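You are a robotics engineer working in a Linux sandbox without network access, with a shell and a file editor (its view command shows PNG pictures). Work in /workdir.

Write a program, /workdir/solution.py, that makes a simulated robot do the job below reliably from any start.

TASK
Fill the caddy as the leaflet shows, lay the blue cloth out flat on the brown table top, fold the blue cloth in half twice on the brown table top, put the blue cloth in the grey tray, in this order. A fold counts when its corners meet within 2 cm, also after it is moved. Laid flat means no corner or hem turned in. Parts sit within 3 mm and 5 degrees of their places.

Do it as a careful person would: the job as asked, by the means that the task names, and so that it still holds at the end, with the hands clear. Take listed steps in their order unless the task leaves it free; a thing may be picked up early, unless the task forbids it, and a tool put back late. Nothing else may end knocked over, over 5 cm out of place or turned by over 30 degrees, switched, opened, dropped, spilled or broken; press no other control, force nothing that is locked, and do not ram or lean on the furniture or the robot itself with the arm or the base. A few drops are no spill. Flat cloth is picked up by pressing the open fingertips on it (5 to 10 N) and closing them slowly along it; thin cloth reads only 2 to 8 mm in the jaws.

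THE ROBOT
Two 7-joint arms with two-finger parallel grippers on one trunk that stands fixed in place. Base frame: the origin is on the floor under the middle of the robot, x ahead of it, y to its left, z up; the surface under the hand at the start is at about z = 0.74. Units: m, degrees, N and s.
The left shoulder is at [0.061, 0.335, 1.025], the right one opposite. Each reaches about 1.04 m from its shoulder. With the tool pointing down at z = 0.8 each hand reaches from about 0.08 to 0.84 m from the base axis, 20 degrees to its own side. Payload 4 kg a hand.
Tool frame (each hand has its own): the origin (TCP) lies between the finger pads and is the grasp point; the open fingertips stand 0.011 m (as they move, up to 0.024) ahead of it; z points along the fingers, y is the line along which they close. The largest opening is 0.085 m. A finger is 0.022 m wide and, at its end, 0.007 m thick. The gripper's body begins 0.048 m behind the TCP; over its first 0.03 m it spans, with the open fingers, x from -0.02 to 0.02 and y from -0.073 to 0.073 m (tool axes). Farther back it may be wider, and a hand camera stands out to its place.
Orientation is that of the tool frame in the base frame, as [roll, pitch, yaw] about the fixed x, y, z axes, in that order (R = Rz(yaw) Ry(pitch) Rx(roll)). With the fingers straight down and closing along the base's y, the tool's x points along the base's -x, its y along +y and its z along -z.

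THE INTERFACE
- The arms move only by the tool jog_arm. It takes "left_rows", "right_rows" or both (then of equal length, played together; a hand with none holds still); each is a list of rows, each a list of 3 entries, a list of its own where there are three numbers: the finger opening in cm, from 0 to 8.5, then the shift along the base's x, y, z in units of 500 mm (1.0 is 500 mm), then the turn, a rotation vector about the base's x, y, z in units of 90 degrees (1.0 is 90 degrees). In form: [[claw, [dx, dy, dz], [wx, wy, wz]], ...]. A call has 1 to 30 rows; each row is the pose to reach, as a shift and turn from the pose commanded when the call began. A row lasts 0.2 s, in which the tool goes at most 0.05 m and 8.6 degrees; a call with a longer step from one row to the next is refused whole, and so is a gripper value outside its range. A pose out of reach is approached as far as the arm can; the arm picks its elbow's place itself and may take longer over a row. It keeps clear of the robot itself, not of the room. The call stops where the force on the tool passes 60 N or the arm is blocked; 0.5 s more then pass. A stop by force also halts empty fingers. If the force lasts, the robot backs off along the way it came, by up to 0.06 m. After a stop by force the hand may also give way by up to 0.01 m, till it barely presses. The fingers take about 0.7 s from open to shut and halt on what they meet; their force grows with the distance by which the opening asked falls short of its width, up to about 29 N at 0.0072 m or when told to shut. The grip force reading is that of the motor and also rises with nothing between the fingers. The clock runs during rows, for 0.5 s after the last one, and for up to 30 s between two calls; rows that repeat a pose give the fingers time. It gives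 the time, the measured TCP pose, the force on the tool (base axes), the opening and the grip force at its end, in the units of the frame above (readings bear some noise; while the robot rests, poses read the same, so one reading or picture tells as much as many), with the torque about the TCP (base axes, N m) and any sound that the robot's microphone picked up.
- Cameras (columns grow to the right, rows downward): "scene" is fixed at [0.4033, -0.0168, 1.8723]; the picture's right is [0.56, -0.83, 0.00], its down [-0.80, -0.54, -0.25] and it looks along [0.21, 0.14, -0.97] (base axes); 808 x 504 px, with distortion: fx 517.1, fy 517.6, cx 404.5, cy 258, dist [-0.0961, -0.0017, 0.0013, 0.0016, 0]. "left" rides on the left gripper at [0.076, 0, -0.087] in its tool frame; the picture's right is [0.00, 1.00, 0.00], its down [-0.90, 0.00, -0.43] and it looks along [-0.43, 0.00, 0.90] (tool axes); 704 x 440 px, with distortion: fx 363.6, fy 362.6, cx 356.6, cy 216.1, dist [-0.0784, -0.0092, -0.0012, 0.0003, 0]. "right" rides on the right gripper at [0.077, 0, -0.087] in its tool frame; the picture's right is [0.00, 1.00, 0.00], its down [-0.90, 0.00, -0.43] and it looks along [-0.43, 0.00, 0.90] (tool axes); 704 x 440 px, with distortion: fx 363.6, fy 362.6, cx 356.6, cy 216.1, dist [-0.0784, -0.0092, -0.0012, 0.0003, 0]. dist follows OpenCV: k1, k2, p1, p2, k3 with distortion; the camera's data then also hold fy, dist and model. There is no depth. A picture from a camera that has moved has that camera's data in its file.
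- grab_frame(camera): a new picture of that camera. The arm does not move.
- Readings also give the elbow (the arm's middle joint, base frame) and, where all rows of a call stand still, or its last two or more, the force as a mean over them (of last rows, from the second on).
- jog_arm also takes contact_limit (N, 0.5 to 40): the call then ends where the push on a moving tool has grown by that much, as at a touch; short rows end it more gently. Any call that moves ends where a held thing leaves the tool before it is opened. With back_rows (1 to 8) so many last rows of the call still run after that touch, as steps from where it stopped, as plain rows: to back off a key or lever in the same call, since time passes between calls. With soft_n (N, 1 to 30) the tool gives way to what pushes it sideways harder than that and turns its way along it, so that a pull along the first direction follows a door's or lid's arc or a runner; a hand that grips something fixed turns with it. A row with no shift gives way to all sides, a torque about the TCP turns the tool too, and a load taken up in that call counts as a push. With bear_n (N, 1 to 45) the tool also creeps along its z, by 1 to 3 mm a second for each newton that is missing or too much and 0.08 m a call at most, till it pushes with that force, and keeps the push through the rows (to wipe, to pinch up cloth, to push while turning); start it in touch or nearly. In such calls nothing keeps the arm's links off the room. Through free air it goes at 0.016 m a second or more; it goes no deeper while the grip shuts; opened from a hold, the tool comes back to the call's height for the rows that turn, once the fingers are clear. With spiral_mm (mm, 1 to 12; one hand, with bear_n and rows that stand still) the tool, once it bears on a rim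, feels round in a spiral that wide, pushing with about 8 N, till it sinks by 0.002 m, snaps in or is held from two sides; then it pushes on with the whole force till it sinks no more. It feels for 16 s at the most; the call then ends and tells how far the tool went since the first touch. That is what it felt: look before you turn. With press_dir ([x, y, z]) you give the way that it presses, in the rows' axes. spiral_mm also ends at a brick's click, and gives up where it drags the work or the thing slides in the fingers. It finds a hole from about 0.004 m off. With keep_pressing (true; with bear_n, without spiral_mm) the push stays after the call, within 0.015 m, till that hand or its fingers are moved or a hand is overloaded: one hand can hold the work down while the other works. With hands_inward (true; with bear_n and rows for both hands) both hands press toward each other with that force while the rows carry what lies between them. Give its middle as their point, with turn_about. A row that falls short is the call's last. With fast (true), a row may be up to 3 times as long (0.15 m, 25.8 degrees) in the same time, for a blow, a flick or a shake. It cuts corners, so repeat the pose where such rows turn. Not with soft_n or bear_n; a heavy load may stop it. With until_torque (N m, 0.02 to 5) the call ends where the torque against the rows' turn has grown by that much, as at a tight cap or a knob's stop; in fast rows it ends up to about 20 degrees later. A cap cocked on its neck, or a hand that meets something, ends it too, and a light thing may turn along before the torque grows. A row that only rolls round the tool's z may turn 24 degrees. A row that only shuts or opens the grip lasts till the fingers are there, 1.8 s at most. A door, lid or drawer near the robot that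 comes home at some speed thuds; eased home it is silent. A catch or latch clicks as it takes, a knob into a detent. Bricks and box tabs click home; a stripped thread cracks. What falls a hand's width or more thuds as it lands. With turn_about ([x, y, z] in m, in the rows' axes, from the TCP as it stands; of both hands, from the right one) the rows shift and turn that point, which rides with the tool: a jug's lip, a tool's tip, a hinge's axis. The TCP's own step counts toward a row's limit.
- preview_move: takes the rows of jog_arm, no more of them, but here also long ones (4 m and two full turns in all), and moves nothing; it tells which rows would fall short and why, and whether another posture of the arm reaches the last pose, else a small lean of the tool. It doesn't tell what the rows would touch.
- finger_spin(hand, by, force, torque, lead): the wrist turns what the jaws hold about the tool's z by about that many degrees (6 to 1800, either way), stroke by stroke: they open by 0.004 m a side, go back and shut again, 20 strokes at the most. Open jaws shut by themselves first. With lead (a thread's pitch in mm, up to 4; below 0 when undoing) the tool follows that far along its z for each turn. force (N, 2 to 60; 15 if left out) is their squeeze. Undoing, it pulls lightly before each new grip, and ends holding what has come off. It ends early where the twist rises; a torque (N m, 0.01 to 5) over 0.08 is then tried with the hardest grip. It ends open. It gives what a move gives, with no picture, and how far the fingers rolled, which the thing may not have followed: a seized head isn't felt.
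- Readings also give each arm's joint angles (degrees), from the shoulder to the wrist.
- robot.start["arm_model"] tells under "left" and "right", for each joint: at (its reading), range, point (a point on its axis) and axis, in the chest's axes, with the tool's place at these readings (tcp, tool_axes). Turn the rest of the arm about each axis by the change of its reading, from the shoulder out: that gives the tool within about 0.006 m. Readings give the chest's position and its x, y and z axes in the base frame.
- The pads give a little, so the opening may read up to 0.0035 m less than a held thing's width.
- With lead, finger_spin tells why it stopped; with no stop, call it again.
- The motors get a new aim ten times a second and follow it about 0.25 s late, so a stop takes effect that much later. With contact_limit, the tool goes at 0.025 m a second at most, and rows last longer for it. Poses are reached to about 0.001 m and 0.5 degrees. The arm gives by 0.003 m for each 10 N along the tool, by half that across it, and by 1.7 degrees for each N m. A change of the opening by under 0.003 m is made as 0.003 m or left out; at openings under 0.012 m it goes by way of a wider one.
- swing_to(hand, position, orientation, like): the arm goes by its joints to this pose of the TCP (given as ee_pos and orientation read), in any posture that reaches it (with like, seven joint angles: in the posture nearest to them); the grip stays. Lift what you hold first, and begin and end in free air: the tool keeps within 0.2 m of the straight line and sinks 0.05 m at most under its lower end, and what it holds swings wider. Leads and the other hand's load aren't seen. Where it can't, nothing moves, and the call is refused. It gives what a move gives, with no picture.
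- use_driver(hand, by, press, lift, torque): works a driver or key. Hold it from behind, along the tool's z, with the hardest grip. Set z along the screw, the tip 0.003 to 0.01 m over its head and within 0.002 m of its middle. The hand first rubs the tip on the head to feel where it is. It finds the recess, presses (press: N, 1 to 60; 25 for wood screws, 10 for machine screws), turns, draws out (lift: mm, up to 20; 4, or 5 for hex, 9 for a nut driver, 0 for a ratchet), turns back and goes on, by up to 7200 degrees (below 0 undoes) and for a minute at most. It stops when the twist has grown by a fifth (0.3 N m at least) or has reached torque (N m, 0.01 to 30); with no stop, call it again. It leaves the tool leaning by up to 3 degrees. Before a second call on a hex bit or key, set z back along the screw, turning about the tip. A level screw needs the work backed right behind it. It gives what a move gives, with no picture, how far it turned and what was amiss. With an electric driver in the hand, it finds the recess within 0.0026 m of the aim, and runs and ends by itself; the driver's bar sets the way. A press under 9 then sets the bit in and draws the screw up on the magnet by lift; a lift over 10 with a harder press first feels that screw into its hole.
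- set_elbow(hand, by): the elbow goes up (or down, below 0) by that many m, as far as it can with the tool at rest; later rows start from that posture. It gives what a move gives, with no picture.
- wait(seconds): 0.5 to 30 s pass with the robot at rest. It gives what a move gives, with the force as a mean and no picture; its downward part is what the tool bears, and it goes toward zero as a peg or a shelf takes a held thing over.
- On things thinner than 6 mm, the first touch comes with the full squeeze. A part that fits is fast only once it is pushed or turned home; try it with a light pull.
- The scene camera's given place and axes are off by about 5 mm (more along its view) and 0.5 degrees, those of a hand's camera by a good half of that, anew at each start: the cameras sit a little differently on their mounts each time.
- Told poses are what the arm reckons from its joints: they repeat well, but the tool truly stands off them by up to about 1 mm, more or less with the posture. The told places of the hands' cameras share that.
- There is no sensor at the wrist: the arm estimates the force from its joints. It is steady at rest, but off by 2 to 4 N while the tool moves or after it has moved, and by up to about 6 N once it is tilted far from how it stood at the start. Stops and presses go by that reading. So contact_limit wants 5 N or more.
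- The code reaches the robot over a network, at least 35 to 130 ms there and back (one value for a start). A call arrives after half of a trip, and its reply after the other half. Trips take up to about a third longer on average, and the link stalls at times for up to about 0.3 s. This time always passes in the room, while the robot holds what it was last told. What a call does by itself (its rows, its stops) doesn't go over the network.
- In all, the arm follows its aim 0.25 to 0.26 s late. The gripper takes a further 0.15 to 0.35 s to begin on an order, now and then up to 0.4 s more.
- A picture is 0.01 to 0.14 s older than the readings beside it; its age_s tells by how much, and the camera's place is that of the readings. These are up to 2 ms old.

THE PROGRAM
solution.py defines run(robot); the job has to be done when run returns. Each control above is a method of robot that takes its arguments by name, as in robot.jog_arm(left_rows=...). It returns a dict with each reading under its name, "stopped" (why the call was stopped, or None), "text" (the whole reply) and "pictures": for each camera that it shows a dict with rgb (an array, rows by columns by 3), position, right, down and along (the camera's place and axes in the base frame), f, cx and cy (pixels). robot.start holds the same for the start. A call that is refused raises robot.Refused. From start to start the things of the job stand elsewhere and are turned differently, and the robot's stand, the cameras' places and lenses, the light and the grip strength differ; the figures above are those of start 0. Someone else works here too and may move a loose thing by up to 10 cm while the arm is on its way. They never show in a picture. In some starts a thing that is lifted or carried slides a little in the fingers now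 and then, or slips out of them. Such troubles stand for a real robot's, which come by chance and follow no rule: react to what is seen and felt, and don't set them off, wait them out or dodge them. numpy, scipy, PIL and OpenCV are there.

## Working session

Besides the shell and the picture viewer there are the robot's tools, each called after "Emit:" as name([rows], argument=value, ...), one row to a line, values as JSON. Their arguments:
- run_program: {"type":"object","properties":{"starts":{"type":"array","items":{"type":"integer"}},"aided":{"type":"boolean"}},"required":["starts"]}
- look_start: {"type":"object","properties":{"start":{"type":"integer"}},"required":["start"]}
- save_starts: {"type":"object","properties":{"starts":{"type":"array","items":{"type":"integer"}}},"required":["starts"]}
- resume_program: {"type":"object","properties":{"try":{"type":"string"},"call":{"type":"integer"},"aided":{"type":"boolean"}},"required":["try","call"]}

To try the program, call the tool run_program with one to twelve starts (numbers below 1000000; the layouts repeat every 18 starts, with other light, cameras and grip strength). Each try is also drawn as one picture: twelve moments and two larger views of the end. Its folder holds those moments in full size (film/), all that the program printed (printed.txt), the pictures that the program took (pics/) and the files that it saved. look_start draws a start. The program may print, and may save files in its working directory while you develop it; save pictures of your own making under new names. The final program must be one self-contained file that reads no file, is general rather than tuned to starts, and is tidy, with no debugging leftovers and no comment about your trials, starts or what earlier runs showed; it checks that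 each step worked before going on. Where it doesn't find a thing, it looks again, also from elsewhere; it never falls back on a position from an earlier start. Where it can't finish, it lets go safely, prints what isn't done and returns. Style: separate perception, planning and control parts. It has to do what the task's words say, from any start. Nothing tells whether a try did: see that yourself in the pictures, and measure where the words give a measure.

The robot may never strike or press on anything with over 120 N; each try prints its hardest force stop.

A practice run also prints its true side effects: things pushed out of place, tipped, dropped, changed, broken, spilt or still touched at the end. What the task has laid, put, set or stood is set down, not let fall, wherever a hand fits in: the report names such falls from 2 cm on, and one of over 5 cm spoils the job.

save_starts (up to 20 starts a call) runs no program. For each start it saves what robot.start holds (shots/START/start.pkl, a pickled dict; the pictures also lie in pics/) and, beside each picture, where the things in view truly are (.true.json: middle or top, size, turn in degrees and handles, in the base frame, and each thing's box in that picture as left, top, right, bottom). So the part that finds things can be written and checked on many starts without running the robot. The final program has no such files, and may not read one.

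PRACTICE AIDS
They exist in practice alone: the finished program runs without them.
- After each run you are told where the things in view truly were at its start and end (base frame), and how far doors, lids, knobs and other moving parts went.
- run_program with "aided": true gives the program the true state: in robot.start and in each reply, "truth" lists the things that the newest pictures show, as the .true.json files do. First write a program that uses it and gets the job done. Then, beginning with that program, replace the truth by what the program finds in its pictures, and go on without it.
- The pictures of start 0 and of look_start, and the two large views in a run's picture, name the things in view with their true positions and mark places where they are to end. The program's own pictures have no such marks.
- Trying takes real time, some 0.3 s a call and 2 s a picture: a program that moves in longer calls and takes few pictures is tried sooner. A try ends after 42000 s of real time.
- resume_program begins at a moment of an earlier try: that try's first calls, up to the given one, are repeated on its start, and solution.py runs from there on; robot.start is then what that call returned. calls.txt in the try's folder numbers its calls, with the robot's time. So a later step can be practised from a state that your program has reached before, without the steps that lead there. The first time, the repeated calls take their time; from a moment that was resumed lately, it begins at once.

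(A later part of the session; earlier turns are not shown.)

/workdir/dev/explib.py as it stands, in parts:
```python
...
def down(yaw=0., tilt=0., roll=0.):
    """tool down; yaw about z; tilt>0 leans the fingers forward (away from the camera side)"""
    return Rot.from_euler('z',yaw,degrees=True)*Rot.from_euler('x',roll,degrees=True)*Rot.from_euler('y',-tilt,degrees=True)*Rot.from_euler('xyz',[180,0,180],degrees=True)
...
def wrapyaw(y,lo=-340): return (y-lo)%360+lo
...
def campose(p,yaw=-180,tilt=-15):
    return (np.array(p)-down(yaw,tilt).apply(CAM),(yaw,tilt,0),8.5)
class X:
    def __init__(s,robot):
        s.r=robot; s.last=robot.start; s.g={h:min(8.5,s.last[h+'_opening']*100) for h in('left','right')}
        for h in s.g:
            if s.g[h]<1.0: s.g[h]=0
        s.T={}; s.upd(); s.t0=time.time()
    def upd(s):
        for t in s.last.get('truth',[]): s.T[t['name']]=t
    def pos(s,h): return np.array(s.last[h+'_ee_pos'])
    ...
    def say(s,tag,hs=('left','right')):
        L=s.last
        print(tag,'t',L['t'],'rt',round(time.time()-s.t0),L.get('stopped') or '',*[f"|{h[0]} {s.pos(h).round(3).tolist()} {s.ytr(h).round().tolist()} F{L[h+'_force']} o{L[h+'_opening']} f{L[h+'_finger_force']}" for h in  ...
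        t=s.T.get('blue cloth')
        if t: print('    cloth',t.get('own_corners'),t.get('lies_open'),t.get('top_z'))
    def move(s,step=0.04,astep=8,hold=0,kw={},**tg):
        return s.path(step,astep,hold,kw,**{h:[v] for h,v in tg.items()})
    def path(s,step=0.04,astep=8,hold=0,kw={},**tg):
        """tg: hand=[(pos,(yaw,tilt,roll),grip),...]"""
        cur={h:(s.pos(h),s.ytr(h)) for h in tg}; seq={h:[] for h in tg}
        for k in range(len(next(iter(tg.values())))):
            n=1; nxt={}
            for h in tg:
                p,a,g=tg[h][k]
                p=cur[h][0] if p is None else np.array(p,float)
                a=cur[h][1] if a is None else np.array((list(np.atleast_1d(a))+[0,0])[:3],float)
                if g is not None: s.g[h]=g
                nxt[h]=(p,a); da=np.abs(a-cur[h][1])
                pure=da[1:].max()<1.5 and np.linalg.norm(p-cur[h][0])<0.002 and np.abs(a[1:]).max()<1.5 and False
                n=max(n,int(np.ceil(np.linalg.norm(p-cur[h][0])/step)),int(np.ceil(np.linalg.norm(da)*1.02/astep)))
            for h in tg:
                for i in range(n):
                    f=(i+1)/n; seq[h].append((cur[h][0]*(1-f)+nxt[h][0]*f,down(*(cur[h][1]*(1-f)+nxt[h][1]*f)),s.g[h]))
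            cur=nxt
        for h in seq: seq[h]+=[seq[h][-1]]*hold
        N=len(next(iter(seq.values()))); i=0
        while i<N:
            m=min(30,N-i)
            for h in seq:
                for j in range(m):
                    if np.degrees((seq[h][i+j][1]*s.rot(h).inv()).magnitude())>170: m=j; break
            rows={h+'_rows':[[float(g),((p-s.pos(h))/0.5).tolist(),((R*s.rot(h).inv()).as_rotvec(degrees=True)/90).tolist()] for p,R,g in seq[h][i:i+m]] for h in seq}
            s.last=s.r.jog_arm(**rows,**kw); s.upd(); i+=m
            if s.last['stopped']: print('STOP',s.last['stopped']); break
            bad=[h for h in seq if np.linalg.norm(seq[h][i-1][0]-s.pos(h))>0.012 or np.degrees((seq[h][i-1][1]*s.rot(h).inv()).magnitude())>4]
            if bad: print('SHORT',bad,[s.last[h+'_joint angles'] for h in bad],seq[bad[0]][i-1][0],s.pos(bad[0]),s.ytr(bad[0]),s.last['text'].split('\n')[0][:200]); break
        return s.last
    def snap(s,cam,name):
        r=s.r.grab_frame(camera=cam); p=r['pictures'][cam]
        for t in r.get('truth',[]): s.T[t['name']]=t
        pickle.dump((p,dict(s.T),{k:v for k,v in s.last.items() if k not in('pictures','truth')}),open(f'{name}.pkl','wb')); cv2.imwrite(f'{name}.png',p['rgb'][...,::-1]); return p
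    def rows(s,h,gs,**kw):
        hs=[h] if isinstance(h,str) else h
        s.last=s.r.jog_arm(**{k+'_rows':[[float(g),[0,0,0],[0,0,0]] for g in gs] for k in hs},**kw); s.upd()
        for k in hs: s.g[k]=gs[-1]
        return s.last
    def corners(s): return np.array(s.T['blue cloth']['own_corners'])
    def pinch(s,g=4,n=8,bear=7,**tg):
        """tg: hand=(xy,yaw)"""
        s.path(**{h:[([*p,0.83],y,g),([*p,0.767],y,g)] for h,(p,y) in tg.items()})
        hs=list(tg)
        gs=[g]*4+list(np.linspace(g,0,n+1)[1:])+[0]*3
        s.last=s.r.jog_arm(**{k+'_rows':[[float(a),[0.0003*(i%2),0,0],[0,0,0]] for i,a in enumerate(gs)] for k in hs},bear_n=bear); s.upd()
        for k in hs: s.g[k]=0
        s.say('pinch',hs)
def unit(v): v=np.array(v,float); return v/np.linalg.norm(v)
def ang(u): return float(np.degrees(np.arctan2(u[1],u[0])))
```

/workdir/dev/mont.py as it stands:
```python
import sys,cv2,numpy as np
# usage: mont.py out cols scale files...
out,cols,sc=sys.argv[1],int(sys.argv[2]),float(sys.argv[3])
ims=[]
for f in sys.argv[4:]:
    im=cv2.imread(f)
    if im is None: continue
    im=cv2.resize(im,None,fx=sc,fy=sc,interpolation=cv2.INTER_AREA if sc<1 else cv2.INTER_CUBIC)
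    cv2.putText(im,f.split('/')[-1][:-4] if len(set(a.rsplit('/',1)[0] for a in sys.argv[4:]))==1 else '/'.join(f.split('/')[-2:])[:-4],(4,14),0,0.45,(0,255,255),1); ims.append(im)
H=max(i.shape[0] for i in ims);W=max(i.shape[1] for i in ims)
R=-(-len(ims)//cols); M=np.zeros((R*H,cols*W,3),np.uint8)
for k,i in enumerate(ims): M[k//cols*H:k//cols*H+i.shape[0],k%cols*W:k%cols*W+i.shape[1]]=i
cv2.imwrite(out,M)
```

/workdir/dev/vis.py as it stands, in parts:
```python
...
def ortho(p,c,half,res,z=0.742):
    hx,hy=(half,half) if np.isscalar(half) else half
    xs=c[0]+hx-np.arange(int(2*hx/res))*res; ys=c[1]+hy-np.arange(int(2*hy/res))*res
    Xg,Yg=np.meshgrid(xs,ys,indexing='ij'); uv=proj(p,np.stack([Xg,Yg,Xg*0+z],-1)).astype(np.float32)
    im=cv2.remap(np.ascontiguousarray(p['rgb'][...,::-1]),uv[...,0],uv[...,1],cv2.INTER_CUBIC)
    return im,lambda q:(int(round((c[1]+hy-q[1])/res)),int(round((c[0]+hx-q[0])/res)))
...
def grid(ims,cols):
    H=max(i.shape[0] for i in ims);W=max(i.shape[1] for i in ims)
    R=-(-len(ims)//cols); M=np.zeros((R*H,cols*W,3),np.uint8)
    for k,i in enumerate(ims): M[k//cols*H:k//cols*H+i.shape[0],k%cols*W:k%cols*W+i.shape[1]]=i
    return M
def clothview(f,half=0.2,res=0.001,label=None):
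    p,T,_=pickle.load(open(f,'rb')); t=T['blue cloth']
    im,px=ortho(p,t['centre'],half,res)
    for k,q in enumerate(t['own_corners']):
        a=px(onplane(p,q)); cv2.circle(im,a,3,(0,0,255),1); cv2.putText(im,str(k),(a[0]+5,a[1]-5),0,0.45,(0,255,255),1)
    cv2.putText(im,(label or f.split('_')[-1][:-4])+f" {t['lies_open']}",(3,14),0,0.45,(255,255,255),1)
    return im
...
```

View /workdir/tmp/a.png

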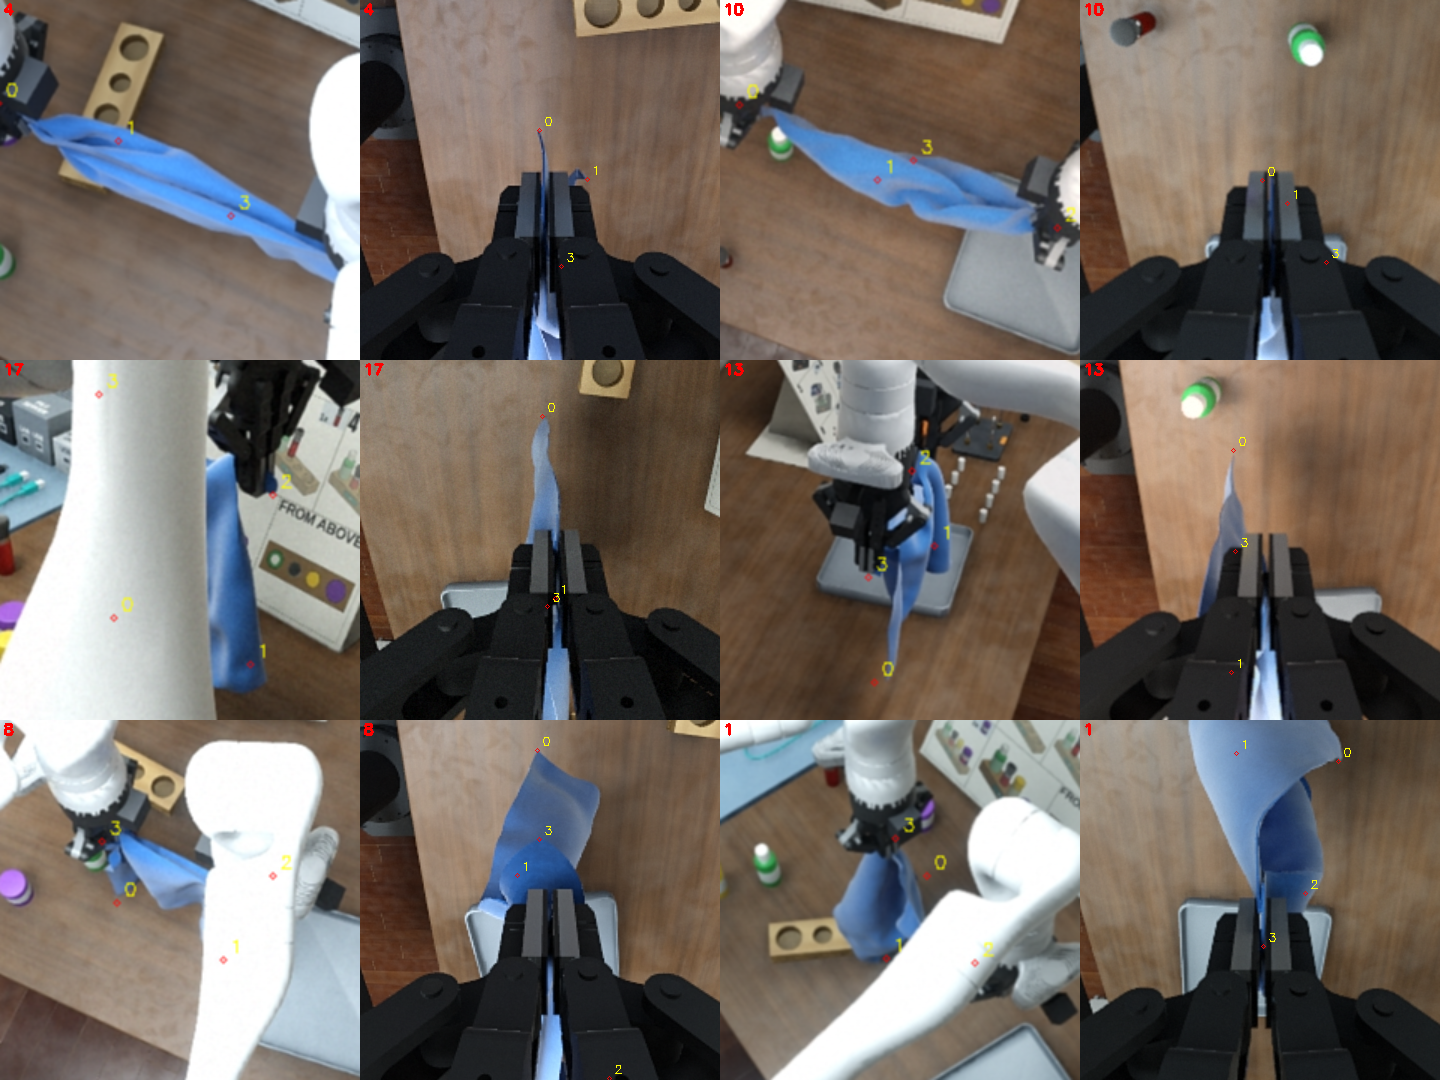

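```bash
cd /workdir; cat runs/005_start17/calls.txt | tr '\n' ';'; python3 - <<'EOF'
s=open('dev/explib.py').read()
s=s.replace("class X:","""_print=print
def print(*a):
    with open('log.txt','a') as f: _print(*a,file=f)
class X:""")
s=s.replace("print('SHORT',bad","_print('SHORT'); print('SHORT',bad").replace("[:200]); break","[:200]); raise RuntimeError('short')")
open('dev/explib.py','w').write(s)
EOF
cat > dev/e5.py <<'EOF'
def run(robot):
    x=X(robot); cy=0.08; d=0.195
    def path(pts,d,a=None,b=None,g=0,**k):
        x.path(left=[([X_,cy+d/2,Z],a,g) for X_,Z in pts],right=[([X_,cy-d/2,Z],b,g) for X_,Z in pts],**k)
    path([(0.56,1.06),(0.57,1.02),(0.36,0.80),(0.31,0.772)],d,step=0.03); x.say('laid')
    x.rows(['left','right'],[3]); path([(0.31,0.9)],d+0.02,g=3)
    x.move(left=campose([0.46,0.08,1.18]),right=([0.45,-0.25,1.0],None,None)); x.snap('left','a0'); x.say('laid1')
    C=x.corners()[:,:2]; m=np.array(x.T['blue cloth']['centre'][:2])
    a,b=C[0],C[1]; ua,ub=unit(m-a),unit(m-b); pa,pb=a+0.016*ua,b+0.016*ub
    ya,yb=wrapyaw(ang(ua),-300),wrapyaw(ang(ub),-340)
    x.move(left=([*pa,0.9],ya,4),right=([*pb,0.9],yb,4))
    x.pinch(g=3.5,left=(pa,ya),right=(pb,yb)); x.snap('left','b0'); x.snap('right','b1')
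    d=np.linalg.norm(pa-pb)
    x.path(left=[([*pa,0.8],None,0),([0.42,cy+d/2,1.0],-110,0),([0.33,cy+d/2,1.07],-110,0)],right=[([*pb,0.8],None,0),([0.42,cy-d/2,1.0],-250,0),([0.33,cy-d/2,1.07],-250,0)],step=0.03); x.say('up')
    for d in (0.22,0.235,0.245,0.255,0.265,0.275):
        path([(0.33,1.07)],d); x.say(f'd{d}')
        if x.last['right_force'][1]-x.last['left_force'][1]>7: break
    d-=0.008
    path([(0.27,1.03),(0.45,0.83),(0.55,0.772)],d,-135,-225,step=0.03); x.say('laid')
    x.snap('left','b2');x.rows(['left','right'],[3.5]); x.snap('left','b3'); path([(0.56,0.9)],d+0.02,g=3.5)
    x.move(left=campose([0.44,0.08,1.18]),right=([0.45,-0.25,1.0],None,None)); x.snap('left','a1'); x.say('laid2')
EOF
cat dev/explib.py dev/e5.py > solution.py
```

```text
1 4.8 s jog_arm;2 7.8 s jog_arm;3 9.8 s jog_arm;4 14.8 s jog_arm;5 15.9 s jog_arm;6 18.7 s jog_arm;7 18.8 s grab_frame;8 20.4 s jog_arm;9 21.2 s jog_arm;10 22.0 s jog_arm;11 22.1 s grab_frame;12 22.2 s grab_frame;13 24.6 s jog_arm;14 24.7 s grab_frame;15 26.1 s jog_arm;16 28.1 s jog_arm;17 30.8 s jog_arm;18 34.0 s jog_arm;19 34.1 s grab_frame;
```

Emit:
resume_program(try="runs/005_start17", call=9, aided=true)

```text
start 17: the program ran to its end; ended at 64 s after 21 calls; force stops 0; side effects: none; picture: runs/006_start17/film.png
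truly, at the start (base frame, m): cleaning caddy middle [0.591, 0.309, 0.755], turned 84.0 degrees; screen cleaner middle [0.315, 0.405, 0.791], turned -58.0 degrees; dusting brush middle [0.564, 0.484, 0.783], turned 49.0 degrees; swab tube middle [0.424, 0.272, 0.782], turned -29.0 degrees; putty tub middle [0.474, 0.339, 0.769], turned 178.0 degrees; blue cloth middle [0.524, 0.104, 0.758], its own corners [[0.426, 0.16, 0.75], [0.46, 0.113, 0.741], [0.545, 0.004, 0.741], [0.573, 0.146, 0.753]], 26% lying open; brown table top top [0.64, -0.18, 0.74], turned -90.0 degrees; cloth tray top [0.463, -0.182, 0.744], turned -86.0 degrees; grey tray middle [0.463, -0.182, 0.752], turned -86.0 degrees; teal patch lead middle [0.608, 0.653, 0.743]; white spacer middle [0.465, -0.36, 0.751], turned -90.0 degrees; caddy leaflet middle [0.834, 0.257, 0.873], turned -91.0 degrees; teal plug middle [0.718, 0.633, 0.746], turned -90.0 degrees; white spacer middle [0.39, -0.36, 0.751], turned -90.0 degrees; white spacer middle [0.465, -0.406, 0.751], turned -90.0 degrees; teal plug middle [0.718, 0.673, 0.746], turned -90.0 degrees
truly, at the end (base frame, m): cleaning caddy middle [0.595, 0.309, 0.755], turned 86.0 degrees; screen cleaner middle [0.315, 0.405, 0.791], turned -58.0 degrees; dusting brush middle [0.564, 0.484, 0.783], turned 49.0 degrees; swab tube middle [0.424, 0.272, 0.782], turned -29.0 degrees; putty tub middle [0.474, 0.339, 0.769], turned 178.0 degrees; blue cloth middle [0.422, 0.062, 0.742], its own corners [[0.56, 0.212, 0.755], [0.558, -0.054, 0.756], [0.291, -0.091, 0.741], [0.277, 0.192, 0.748]], 94% lying open; brown table top top [0.64, -0.18, 0.74], turned -90.0 degrees; cloth tray top [0.463, -0.182, 0.744], turned -86.0 degrees; grey tray middle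 [0.463, -0.182, 0.752], turned -86.0 degrees; white spacer middle [0.465, -0.36, 0.751], turned -90.0 degrees; white spacer middle [0.39, -0.36, 0.751], turned -90.0 degrees; white spacer middle [0.465, -0.406, 0.751], turned -90.0 degrees; white spacer middle [0.39, -0.406, 0.751], turned -90.0 degrees; white spacer middle [0.465, -0.452, 0.751], turned -90.0 degrees; white spacer middle [0.39, -0.452, 0.751], turned -90.0 degrees; white spacer middle [0.465, -0.498, 0.751], turned -90.0 degrees
```

```bash
cd /workdir; d=$(ls -d runs/006*); echo $d; cat $d/log.txt; python3 dev/vis.py tmp/b.png 2 0.22 0.0008 $d/a0.pkl $d/a1.pkl; python3 dev/mont.py tmp/c.png 2 0.78 $d/b0.png $d/b1.png $d/b2.png $d/b3.png; python3 -c "
import cv2,sys; sys.path.insert(0,'dev'); import numpy as np
a=cv2.imread('tmp/b.png');b=cv2.imread('tmp/c.png');w=min(a.shape[1],b.shape[1]);cv2.imwrite('tmp/a.png',np.vstack([a[:,:w],b[:,:w]]))"
```

```text
runs/006_start17
laid t 25.4 rt 64  |l [0.31, 0.178, 0.773] [-90.0, 0.0, 0.0] F[0.6, -5.9, -0.7] o0.0025 f6.1 |r [0.31, -0.018, 0.773] [-270.0, -0.0, -0.0] F[-0.4, 5.4, 1.3] o0.0025 f29.2
    cloth [[0.535, 0.177, 0.741], [0.494, -0.036, 0.747], [0.311, -0.031, 0.753], [0.31, 0.183, 0.777]] 0.6 0.789
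laid1 t 31.9 rt 114  |l [0.409, 0.08, 1.077] [-180.0, -15.0, 0.0] F[-1.8, 0.0, 0.9] o0.0848 f0.0 |r [0.45, -0.25, 0.999] [-270.0, -0.0, 0.0] F[0.2, 0.5, 0.1] o0.0305 f0.1
    cloth [[0.527, 0.167, 0.741], [0.479, -0.048, 0.747], [0.312, -0.043, 0.741], [0.359, 0.172, 0.744]] 0.62 0.774
pinch t 46.2 rt 244  |l [0.515, 0.157, 0.765] [-145.0, 0.0, 0.0] F[-0.8, 0.2, 6.6] o0.0015 f28.9 |r [0.468, -0.036, 0.766] [-224.0, 0.0, 0.0] F[-1.1, 0.1, 6.9] o0.0015 f11.1
    cloth [[0.527, 0.166, 0.752], [0.48, -0.048, 0.741], [0.323, -0.046, 0.741], [0.366, 0.17, 0.744]] 0.58 0.774
up t 50.6 rt 308  |l [0.33, 0.18, 1.067] [-110.0, -0.0, -0.0] F[-0.3, -2.1, -1.0] o0.0015 f28.7 |r [0.33, -0.02, 1.066] [-250.0, 0.0, -0.0] F[0.6, -1.2, 0.9] o0.0015 f11.3
    cloth [[0.335, 0.195, 1.053], [0.336, -0.037, 1.041], [0.302, 0.068, 0.793], [0.294, 0.195, 0.793]] 0.16 1.053
d0.22 t 51.5 rt 321  |l [0.33, 0.19, 1.07] [-110.0, -0.0, -0.0] F[-0.7, 1.0, 0.8] o0.0015 f29.4 |r [0.33, -0.03, 1.069] [-250.0, 0.0, -0.0] F[0.4, -0.1, 0.1] o0.0015 f11.5
    cloth [[0.335, 0.204, 1.056], [0.336, -0.047, 1.044], [0.309, 0.068, 0.799], [0.297, 0.196, 0.795]] 0.14 1.056
d0.235 t 52.3 rt 333  |l [0.33, 0.197, 1.071] [-110.0, 0.0, -0.0] F[-1.5, -0.1, 1.4] o0.0015 f28.8 |r [0.33, -0.037, 1.071] [-250.0, 0.0, -0.0] F[-0.4, 0.6, 0.7] o0.0015 f11.4
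    cloth [[0.335, 0.212, 1.057], [0.336, -0.054, 1.046], [0.298, 0.058, 0.799], [0.309, 0.202, 0.795]] 0.12 1.057
d0.245 t 53.1 rt 343  |l [0.33, 0.201, 1.07] [-110.0, 0.0, -0.0] F[-0.1, -3.8, 0.8] o0.0015 f29.2 |r [0.33, -0.041, 1.07] [-250.0, 0.0, -0.0] F[-0.6, 3.5, 0.6] o0.0015 f11.0
    cloth [[0.335, 0.216, 1.056], [0.336, -0.056, 1.043], [0.271, 0.05, 0.8], [0.303, 0.205, 0.794]] 0.12 1.056
laid t 57.9 rt 406  |l [0.549, 0.2, 0.771] [-135.0, -0.0, 0.0] F[0.4, -1.2, -1.1] o0.0015 f28.7 |r [0.549, -0.04, 0.773] [-225.0, -1.0, 0.0] F[-1.1, 0.5, 0.7] o0.0015 f11.1
    cloth [[0.56, 0.211, 0.758], [0.561, -0.052, 0.746], [0.292, -0.091, 0.741], [0.277, 0.192, 0.748]] 0.9 0.761
laid2 t 64.2 rt 442  |l [0.389, 0.08, 1.076] [-180.0, -15.0, -0.0] F[-1.2, -0.6, 2.2] o0.0853 f0.0 |r [0.45, -0.249, 1.0] [-225.0, -1.0, 0.0] F[0.0, -0.3, -0.2] o0.0348 f0.0
    cloth [[0.56, 0.212, 0.755], [0.558, -0.054, 0.756], [0.291, -0.091, 0.741], [0.277, 0.192, 0.748]] 0.94 0.759
```

View /workdir/tmp/a.png

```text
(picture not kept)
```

```bash
cd /workdir
python3 - <<'EOF'
import sys,json; sys.path.insert(0,'dev')
from vis import *
ims=[]
for s in (1,2,3,5,7,8,9,14,17):
    p,T,_=pickle.load(open(f'runs/004_start{s}/sl.pkl','rb')); q,T,_=pickle.load(open(f'runs/004_start{s}/sr.pkl','rb'))
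    a,px=ortho(p,(0.62,0.06),(0.42,0.56),0.0024,0.74); b,_=ortho(q,(0.62,0.06),(0.42,0.56),0.0024,0.74)
    w=a.shape[1]//2; a[:,w:]=b[:,w:]
    for sy in (0.335,-0.335): cv2.circle(a,px((0.061,sy)),int(0.72/0.0024),(0,0,255),1)
    cv2.rectangle(a,px((0.25,0.6)),px((0.25+0.285,0.6-0.285)),(0,255,0),1)
    cv2.putText(a,str(s),(3,14),0,0.5,(0,255,255),2); ims.append(a)
cv2.imwrite('tmp/a.png',grid(ims,3))
EOF
```

```text
(no output)
```

View /workdir/tmp/a.png

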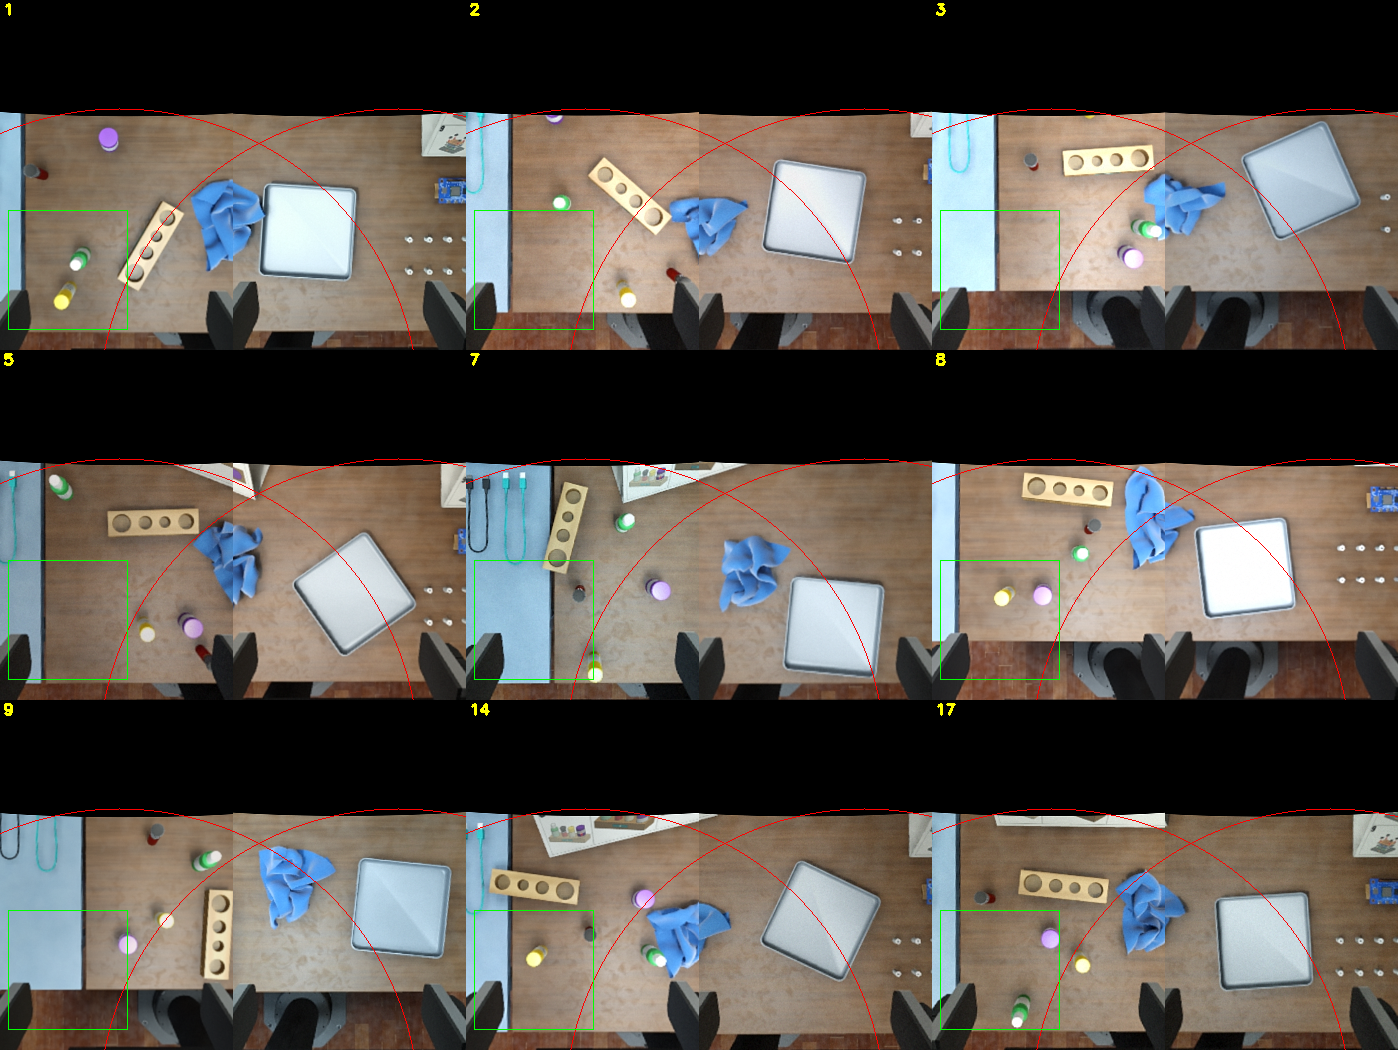

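```bash
cd /workdir; tail -n3 runs/006_start17/calls.txt; cat > dev/e6.py <<'EOF'
def run(robot):
    x=X(robot); x.snap('scene','s0'); t=x.T['cloth tray']; c=np.array(t['top'][:2]); a=(t['yaw']+45)%90-45
    u=np.array([np.cos(np.radians(a)),np.sin(np.radians(a))]); p=c-0.105*u
    x.path(left=[([0.42,0.3,0.95],-180,3.5),([0.42,0.3,0.95],-180,3.5)],right=[([*p,0.85],-270+a,3),([*p,0.773],-270+a,3)]); x.snap('right','t0')
    x.rows('right',[0]); x.say('rim',['right']); x.snap('right','t1')
    x.move(right=([0.66,-0.17,0.773],-270,0),step=0.025); x.say('slid',['right']); x.rows('right',[3])
    x.move(right=([0.66,-0.17,0.86],None,3)); x.snap('scene','s1'); print(x.T['cloth tray'])
    C=x.corners()[:,:2]
    pa=C[2]+[0.014,0.0125]; pb=np.array([C[1][0]-0.03,-0.07+0.002])
    x.path(left=[([0.35,0.1,0.95],-60,3.5),([*pa,0.85],-20,3.5),([*pa,0.8],0,3.5)],right=[([*pb,0.9],-220,3.5),([*pb,0.85],-180,3.5),([*pb,0.8],-180,3.5)])
    x.move(left=([*pa,0.766],0,3.5),right=([*pb,0.766],-180,3.5)); x.say('down')
    for k,gs in enumerate(([3.5]*4,[3,2.5,2,2],[1.6,1.2,1.2],[0.6,0,0,0])):
        x.last=robot.jog_arm(**{h+'_rows':[[float(g),[0.0003*(i%2),0,0],[0,0,0]] for i,g in enumerate(gs)] for h in('left','right')},bear_n=7); x.upd()
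        x.snap('left',f'l{k}'); x.snap('right',f'r{k}'); x.say(f'c{k}')
    x.path(left=[([*pa,0.775],0,0),([pa[0],pa[1]-0.08,0.775],0,0),([pa[0],pa[1]-0.08,0.768],0,0)],right=[([*pb,0.775],-180,0),([pb[0],pb[1]-0.08,0.775],-180,0),([pb[0],pb[1]-0.08,0.768],-180,0)],step=0.02); x.say('dragged')
    x.rows(['left','right'],[3.5]); x.snap('left','l4'); x.snap('right','r4')
    x.move(left=([pa[0],pa[1]-0.08,0.86],None,None),right=([pb[0],pb[1]-0.08,0.86],None,None))
    x.move(left=([0.42,0.25,0.95],-90,3.5),right=campose([0.44,0.0,1.18])); x.snap('right','a0'); x.say('end')
EOF
cat dev/explib.py dev/e6.py > solution.py
```

```text
28 61.5 s jog_arm
29 64.2 s jog_arm
30 64.3 s grab_frame
```

Emit:
resume_program(try="runs/006_start17", call=30, aided=true)

```text
start 17: the program crashed; ended at 85 s after 12 calls; force stops 0; side effects: none; picture: runs/007_start17/film.png
truly, at the start (base frame, m): cleaning caddy middle [0.591, 0.309, 0.755], turned 84.0 degrees; screen cleaner middle [0.315, 0.405, 0.791], turned -58.0 degrees; dusting brush middle [0.564, 0.484, 0.783], turned 49.0 degrees; swab tube middle [0.424, 0.272, 0.782], turned -29.0 degrees; putty tub middle [0.474, 0.339, 0.769], turned 178.0 degrees; blue cloth middle [0.524, 0.104, 0.758], its own corners [[0.426, 0.16, 0.75], [0.46, 0.113, 0.741], [0.545, 0.004, 0.741], [0.573, 0.146, 0.753]], 26% lying open; brown table top top [0.64, -0.18, 0.74], turned -90.0 degrees; cloth tray top [0.463, -0.182, 0.744], turned -86.0 degrees; grey tray middle [0.463, -0.182, 0.752], turned -86.0 degrees; teal patch lead middle [0.608, 0.653, 0.743]; white spacer middle [0.465, -0.36, 0.751], turned -90.0 degrees; caddy leaflet middle [0.834, 0.257, 0.873], turned -91.0 degrees; teal plug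 middle [0.718, 0.633, 0.746], turned -90.0 degrees; white spacer middle [0.39, -0.36, 0.751], turned -90.0 degrees; white spacer middle [0.465, -0.406, 0.751], turned -90.0 degrees; teal plug middle [0.718, 0.673, 0.746], turned -90.0 degrees
truly, at the end (base frame, m): cleaning caddy middle [0.595, 0.309, 0.755], turned 86.0 degrees; screen cleaner middle [0.315, 0.405, 0.791], turned -58.0 degrees; dusting brush middle [0.564, 0.484, 0.783], turned 49.0 degrees; swab tube middle [0.424, 0.272, 0.782], turned -29.0 degrees; putty tub middle [0.474, 0.339, 0.769], turned 178.0 degrees; blue cloth middle [0.422, 0.061, 0.742], its own corners [[0.56, 0.212, 0.755], [0.559, -0.064, 0.753], [0.289, -0.09, 0.742], [0.277, 0.192, 0.748]], 95% lying open; brown table top top [0.64, -0.18, 0.74], turned -90.0 degrees; cloth tray top [0.766, -0.17, 0.744], turned -90.0 degrees; grey tray middle [0.766, -0.17, 0.752], turned -90.0 degrees; white spacer middle [0.465, -0.36, 0.751], turned -90.0 degrees; white spacer middle [0.39, -0.36, 0.751], turned -90.0 degrees; white spacer middle [0.465, -0.406, 0.751], turned -90.0 degrees; white spacer middle [0.39, -0.406, 0.751], turned -90.0 degrees; white spacer middle [0.465, -0.452, 0.751], turned -90.0 degrees; white spacer middle [0.39, -0.452, 0.751], turned -90.0 degrees; blue node board middle [0.58, -0.476, 0.765], turned -90.0 degrees
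SHORT
Traceback (most recent call last):
  File "solution.py", line 95, in run
    x.move(left=([*pa,0.766],0,3.5),right=([*pb,0.766],-180,3.5)); x.say('down')
    ~~~~~~^^^^^^^^^^^^^^^^^^^^^^^^^^^^^^^^^^^^^^^^^^^^^^^^^^^^^^^
  File "solution.py", line 34, in move
    return s.path(step,astep,hold,kw,**{h:[v] for h,v in tg.items()})
           ~~~~~~^^^^^^^^^^^^^^^^^^^^^^^^^^^^^^^^^^^^^^^^^^^^^^^^^^^^
  File "solution.py", line 63, in path
    if bad: _print('SHORT'); print('SHORT',bad,[s.last[h+'_joint angles'] for h in bad],seq[bad[0]][i-1][0],s.pos(bad[0]),s.ytr(bad[0]),s.last['text'].split('\n')[0][:200]); raise RuntimeError('short')
                                                                                                                                                                              ^^^^^^^^^^^^^^^^^^^^^^^^^^^
RuntimeError: short
```

```bash
cd /workdir; d=$(ls -d runs/007*); cat $d/log.txt; tail -n1 $d/calls.txt; python3 - <<EOF
import sys; sys.path.insert(0,'dev')
from vis import *
d='$d'
ims=[cv2.imread(f'{d}/{h}{k}.png')[150:430,216:496] for h in 'lr' for k in range(5)]
a=grid(ims,5); b=grid([clothview(d+'/a0.pkl',0.2,0.001),cv2.imread(d+'/t0.png')[:400,150:550],cv2.imread(d+'/t1.png')[:400,150:550]],3)
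cv2.imwrite('tmp/a.png',np.vstack([a,np.pad(b,((0,0),(0,200),(0,0)))]))
EOF
```

```text
rim t 69.2 rt 16  |r [0.359, -0.19, 0.774] [-266.0, 0.0, -0.0] F[0.0, 0.6, 0.2] o0.0027 f24.6
    cloth [[0.56, 0.212, 0.755], [0.558, -0.054, 0.756], [0.292, -0.091, 0.741], [0.277, 0.192, 0.748]] 0.94 0.759
slid t 72.5 rt 45  |r [0.66, -0.17, 0.773] [-270.0, -0.0, -0.0] F[-0.3, -0.7, 2.9] o0.0027 f24.9
    cloth [[0.56, 0.212, 0.755], [0.559, -0.063, 0.753], [0.289, -0.09, 0.742], [0.277, 0.192, 0.748]] 0.95 0.755
{'name': 'cloth tray', 'top': [0.766, -0.17, 0.744], 'size': [0.209, 0.209], 'yaw': -90.0}
SHORT ['left'] [[97.1, 97.0, 116.4, 101.7, -92.2, 117.6, -175.1]] [ 0.303  -0.0775  0.766 ] [ 0.3031 -0.0746  0.7967] [-2.4979056  -0.40000548 -0.29999269] t: 85.4
42 85.4 s jog_arm[ WARN:0@0.010] global loadsave.cpp:275 findDecoder imread_('runs/007_start17/l0.png'): can't open/read file: check file path/integrity
Traceback (most recent call last):
  File "<stdin>", line 4, in <module>
TypeError: 'NoneType' object is not subscriptable
```

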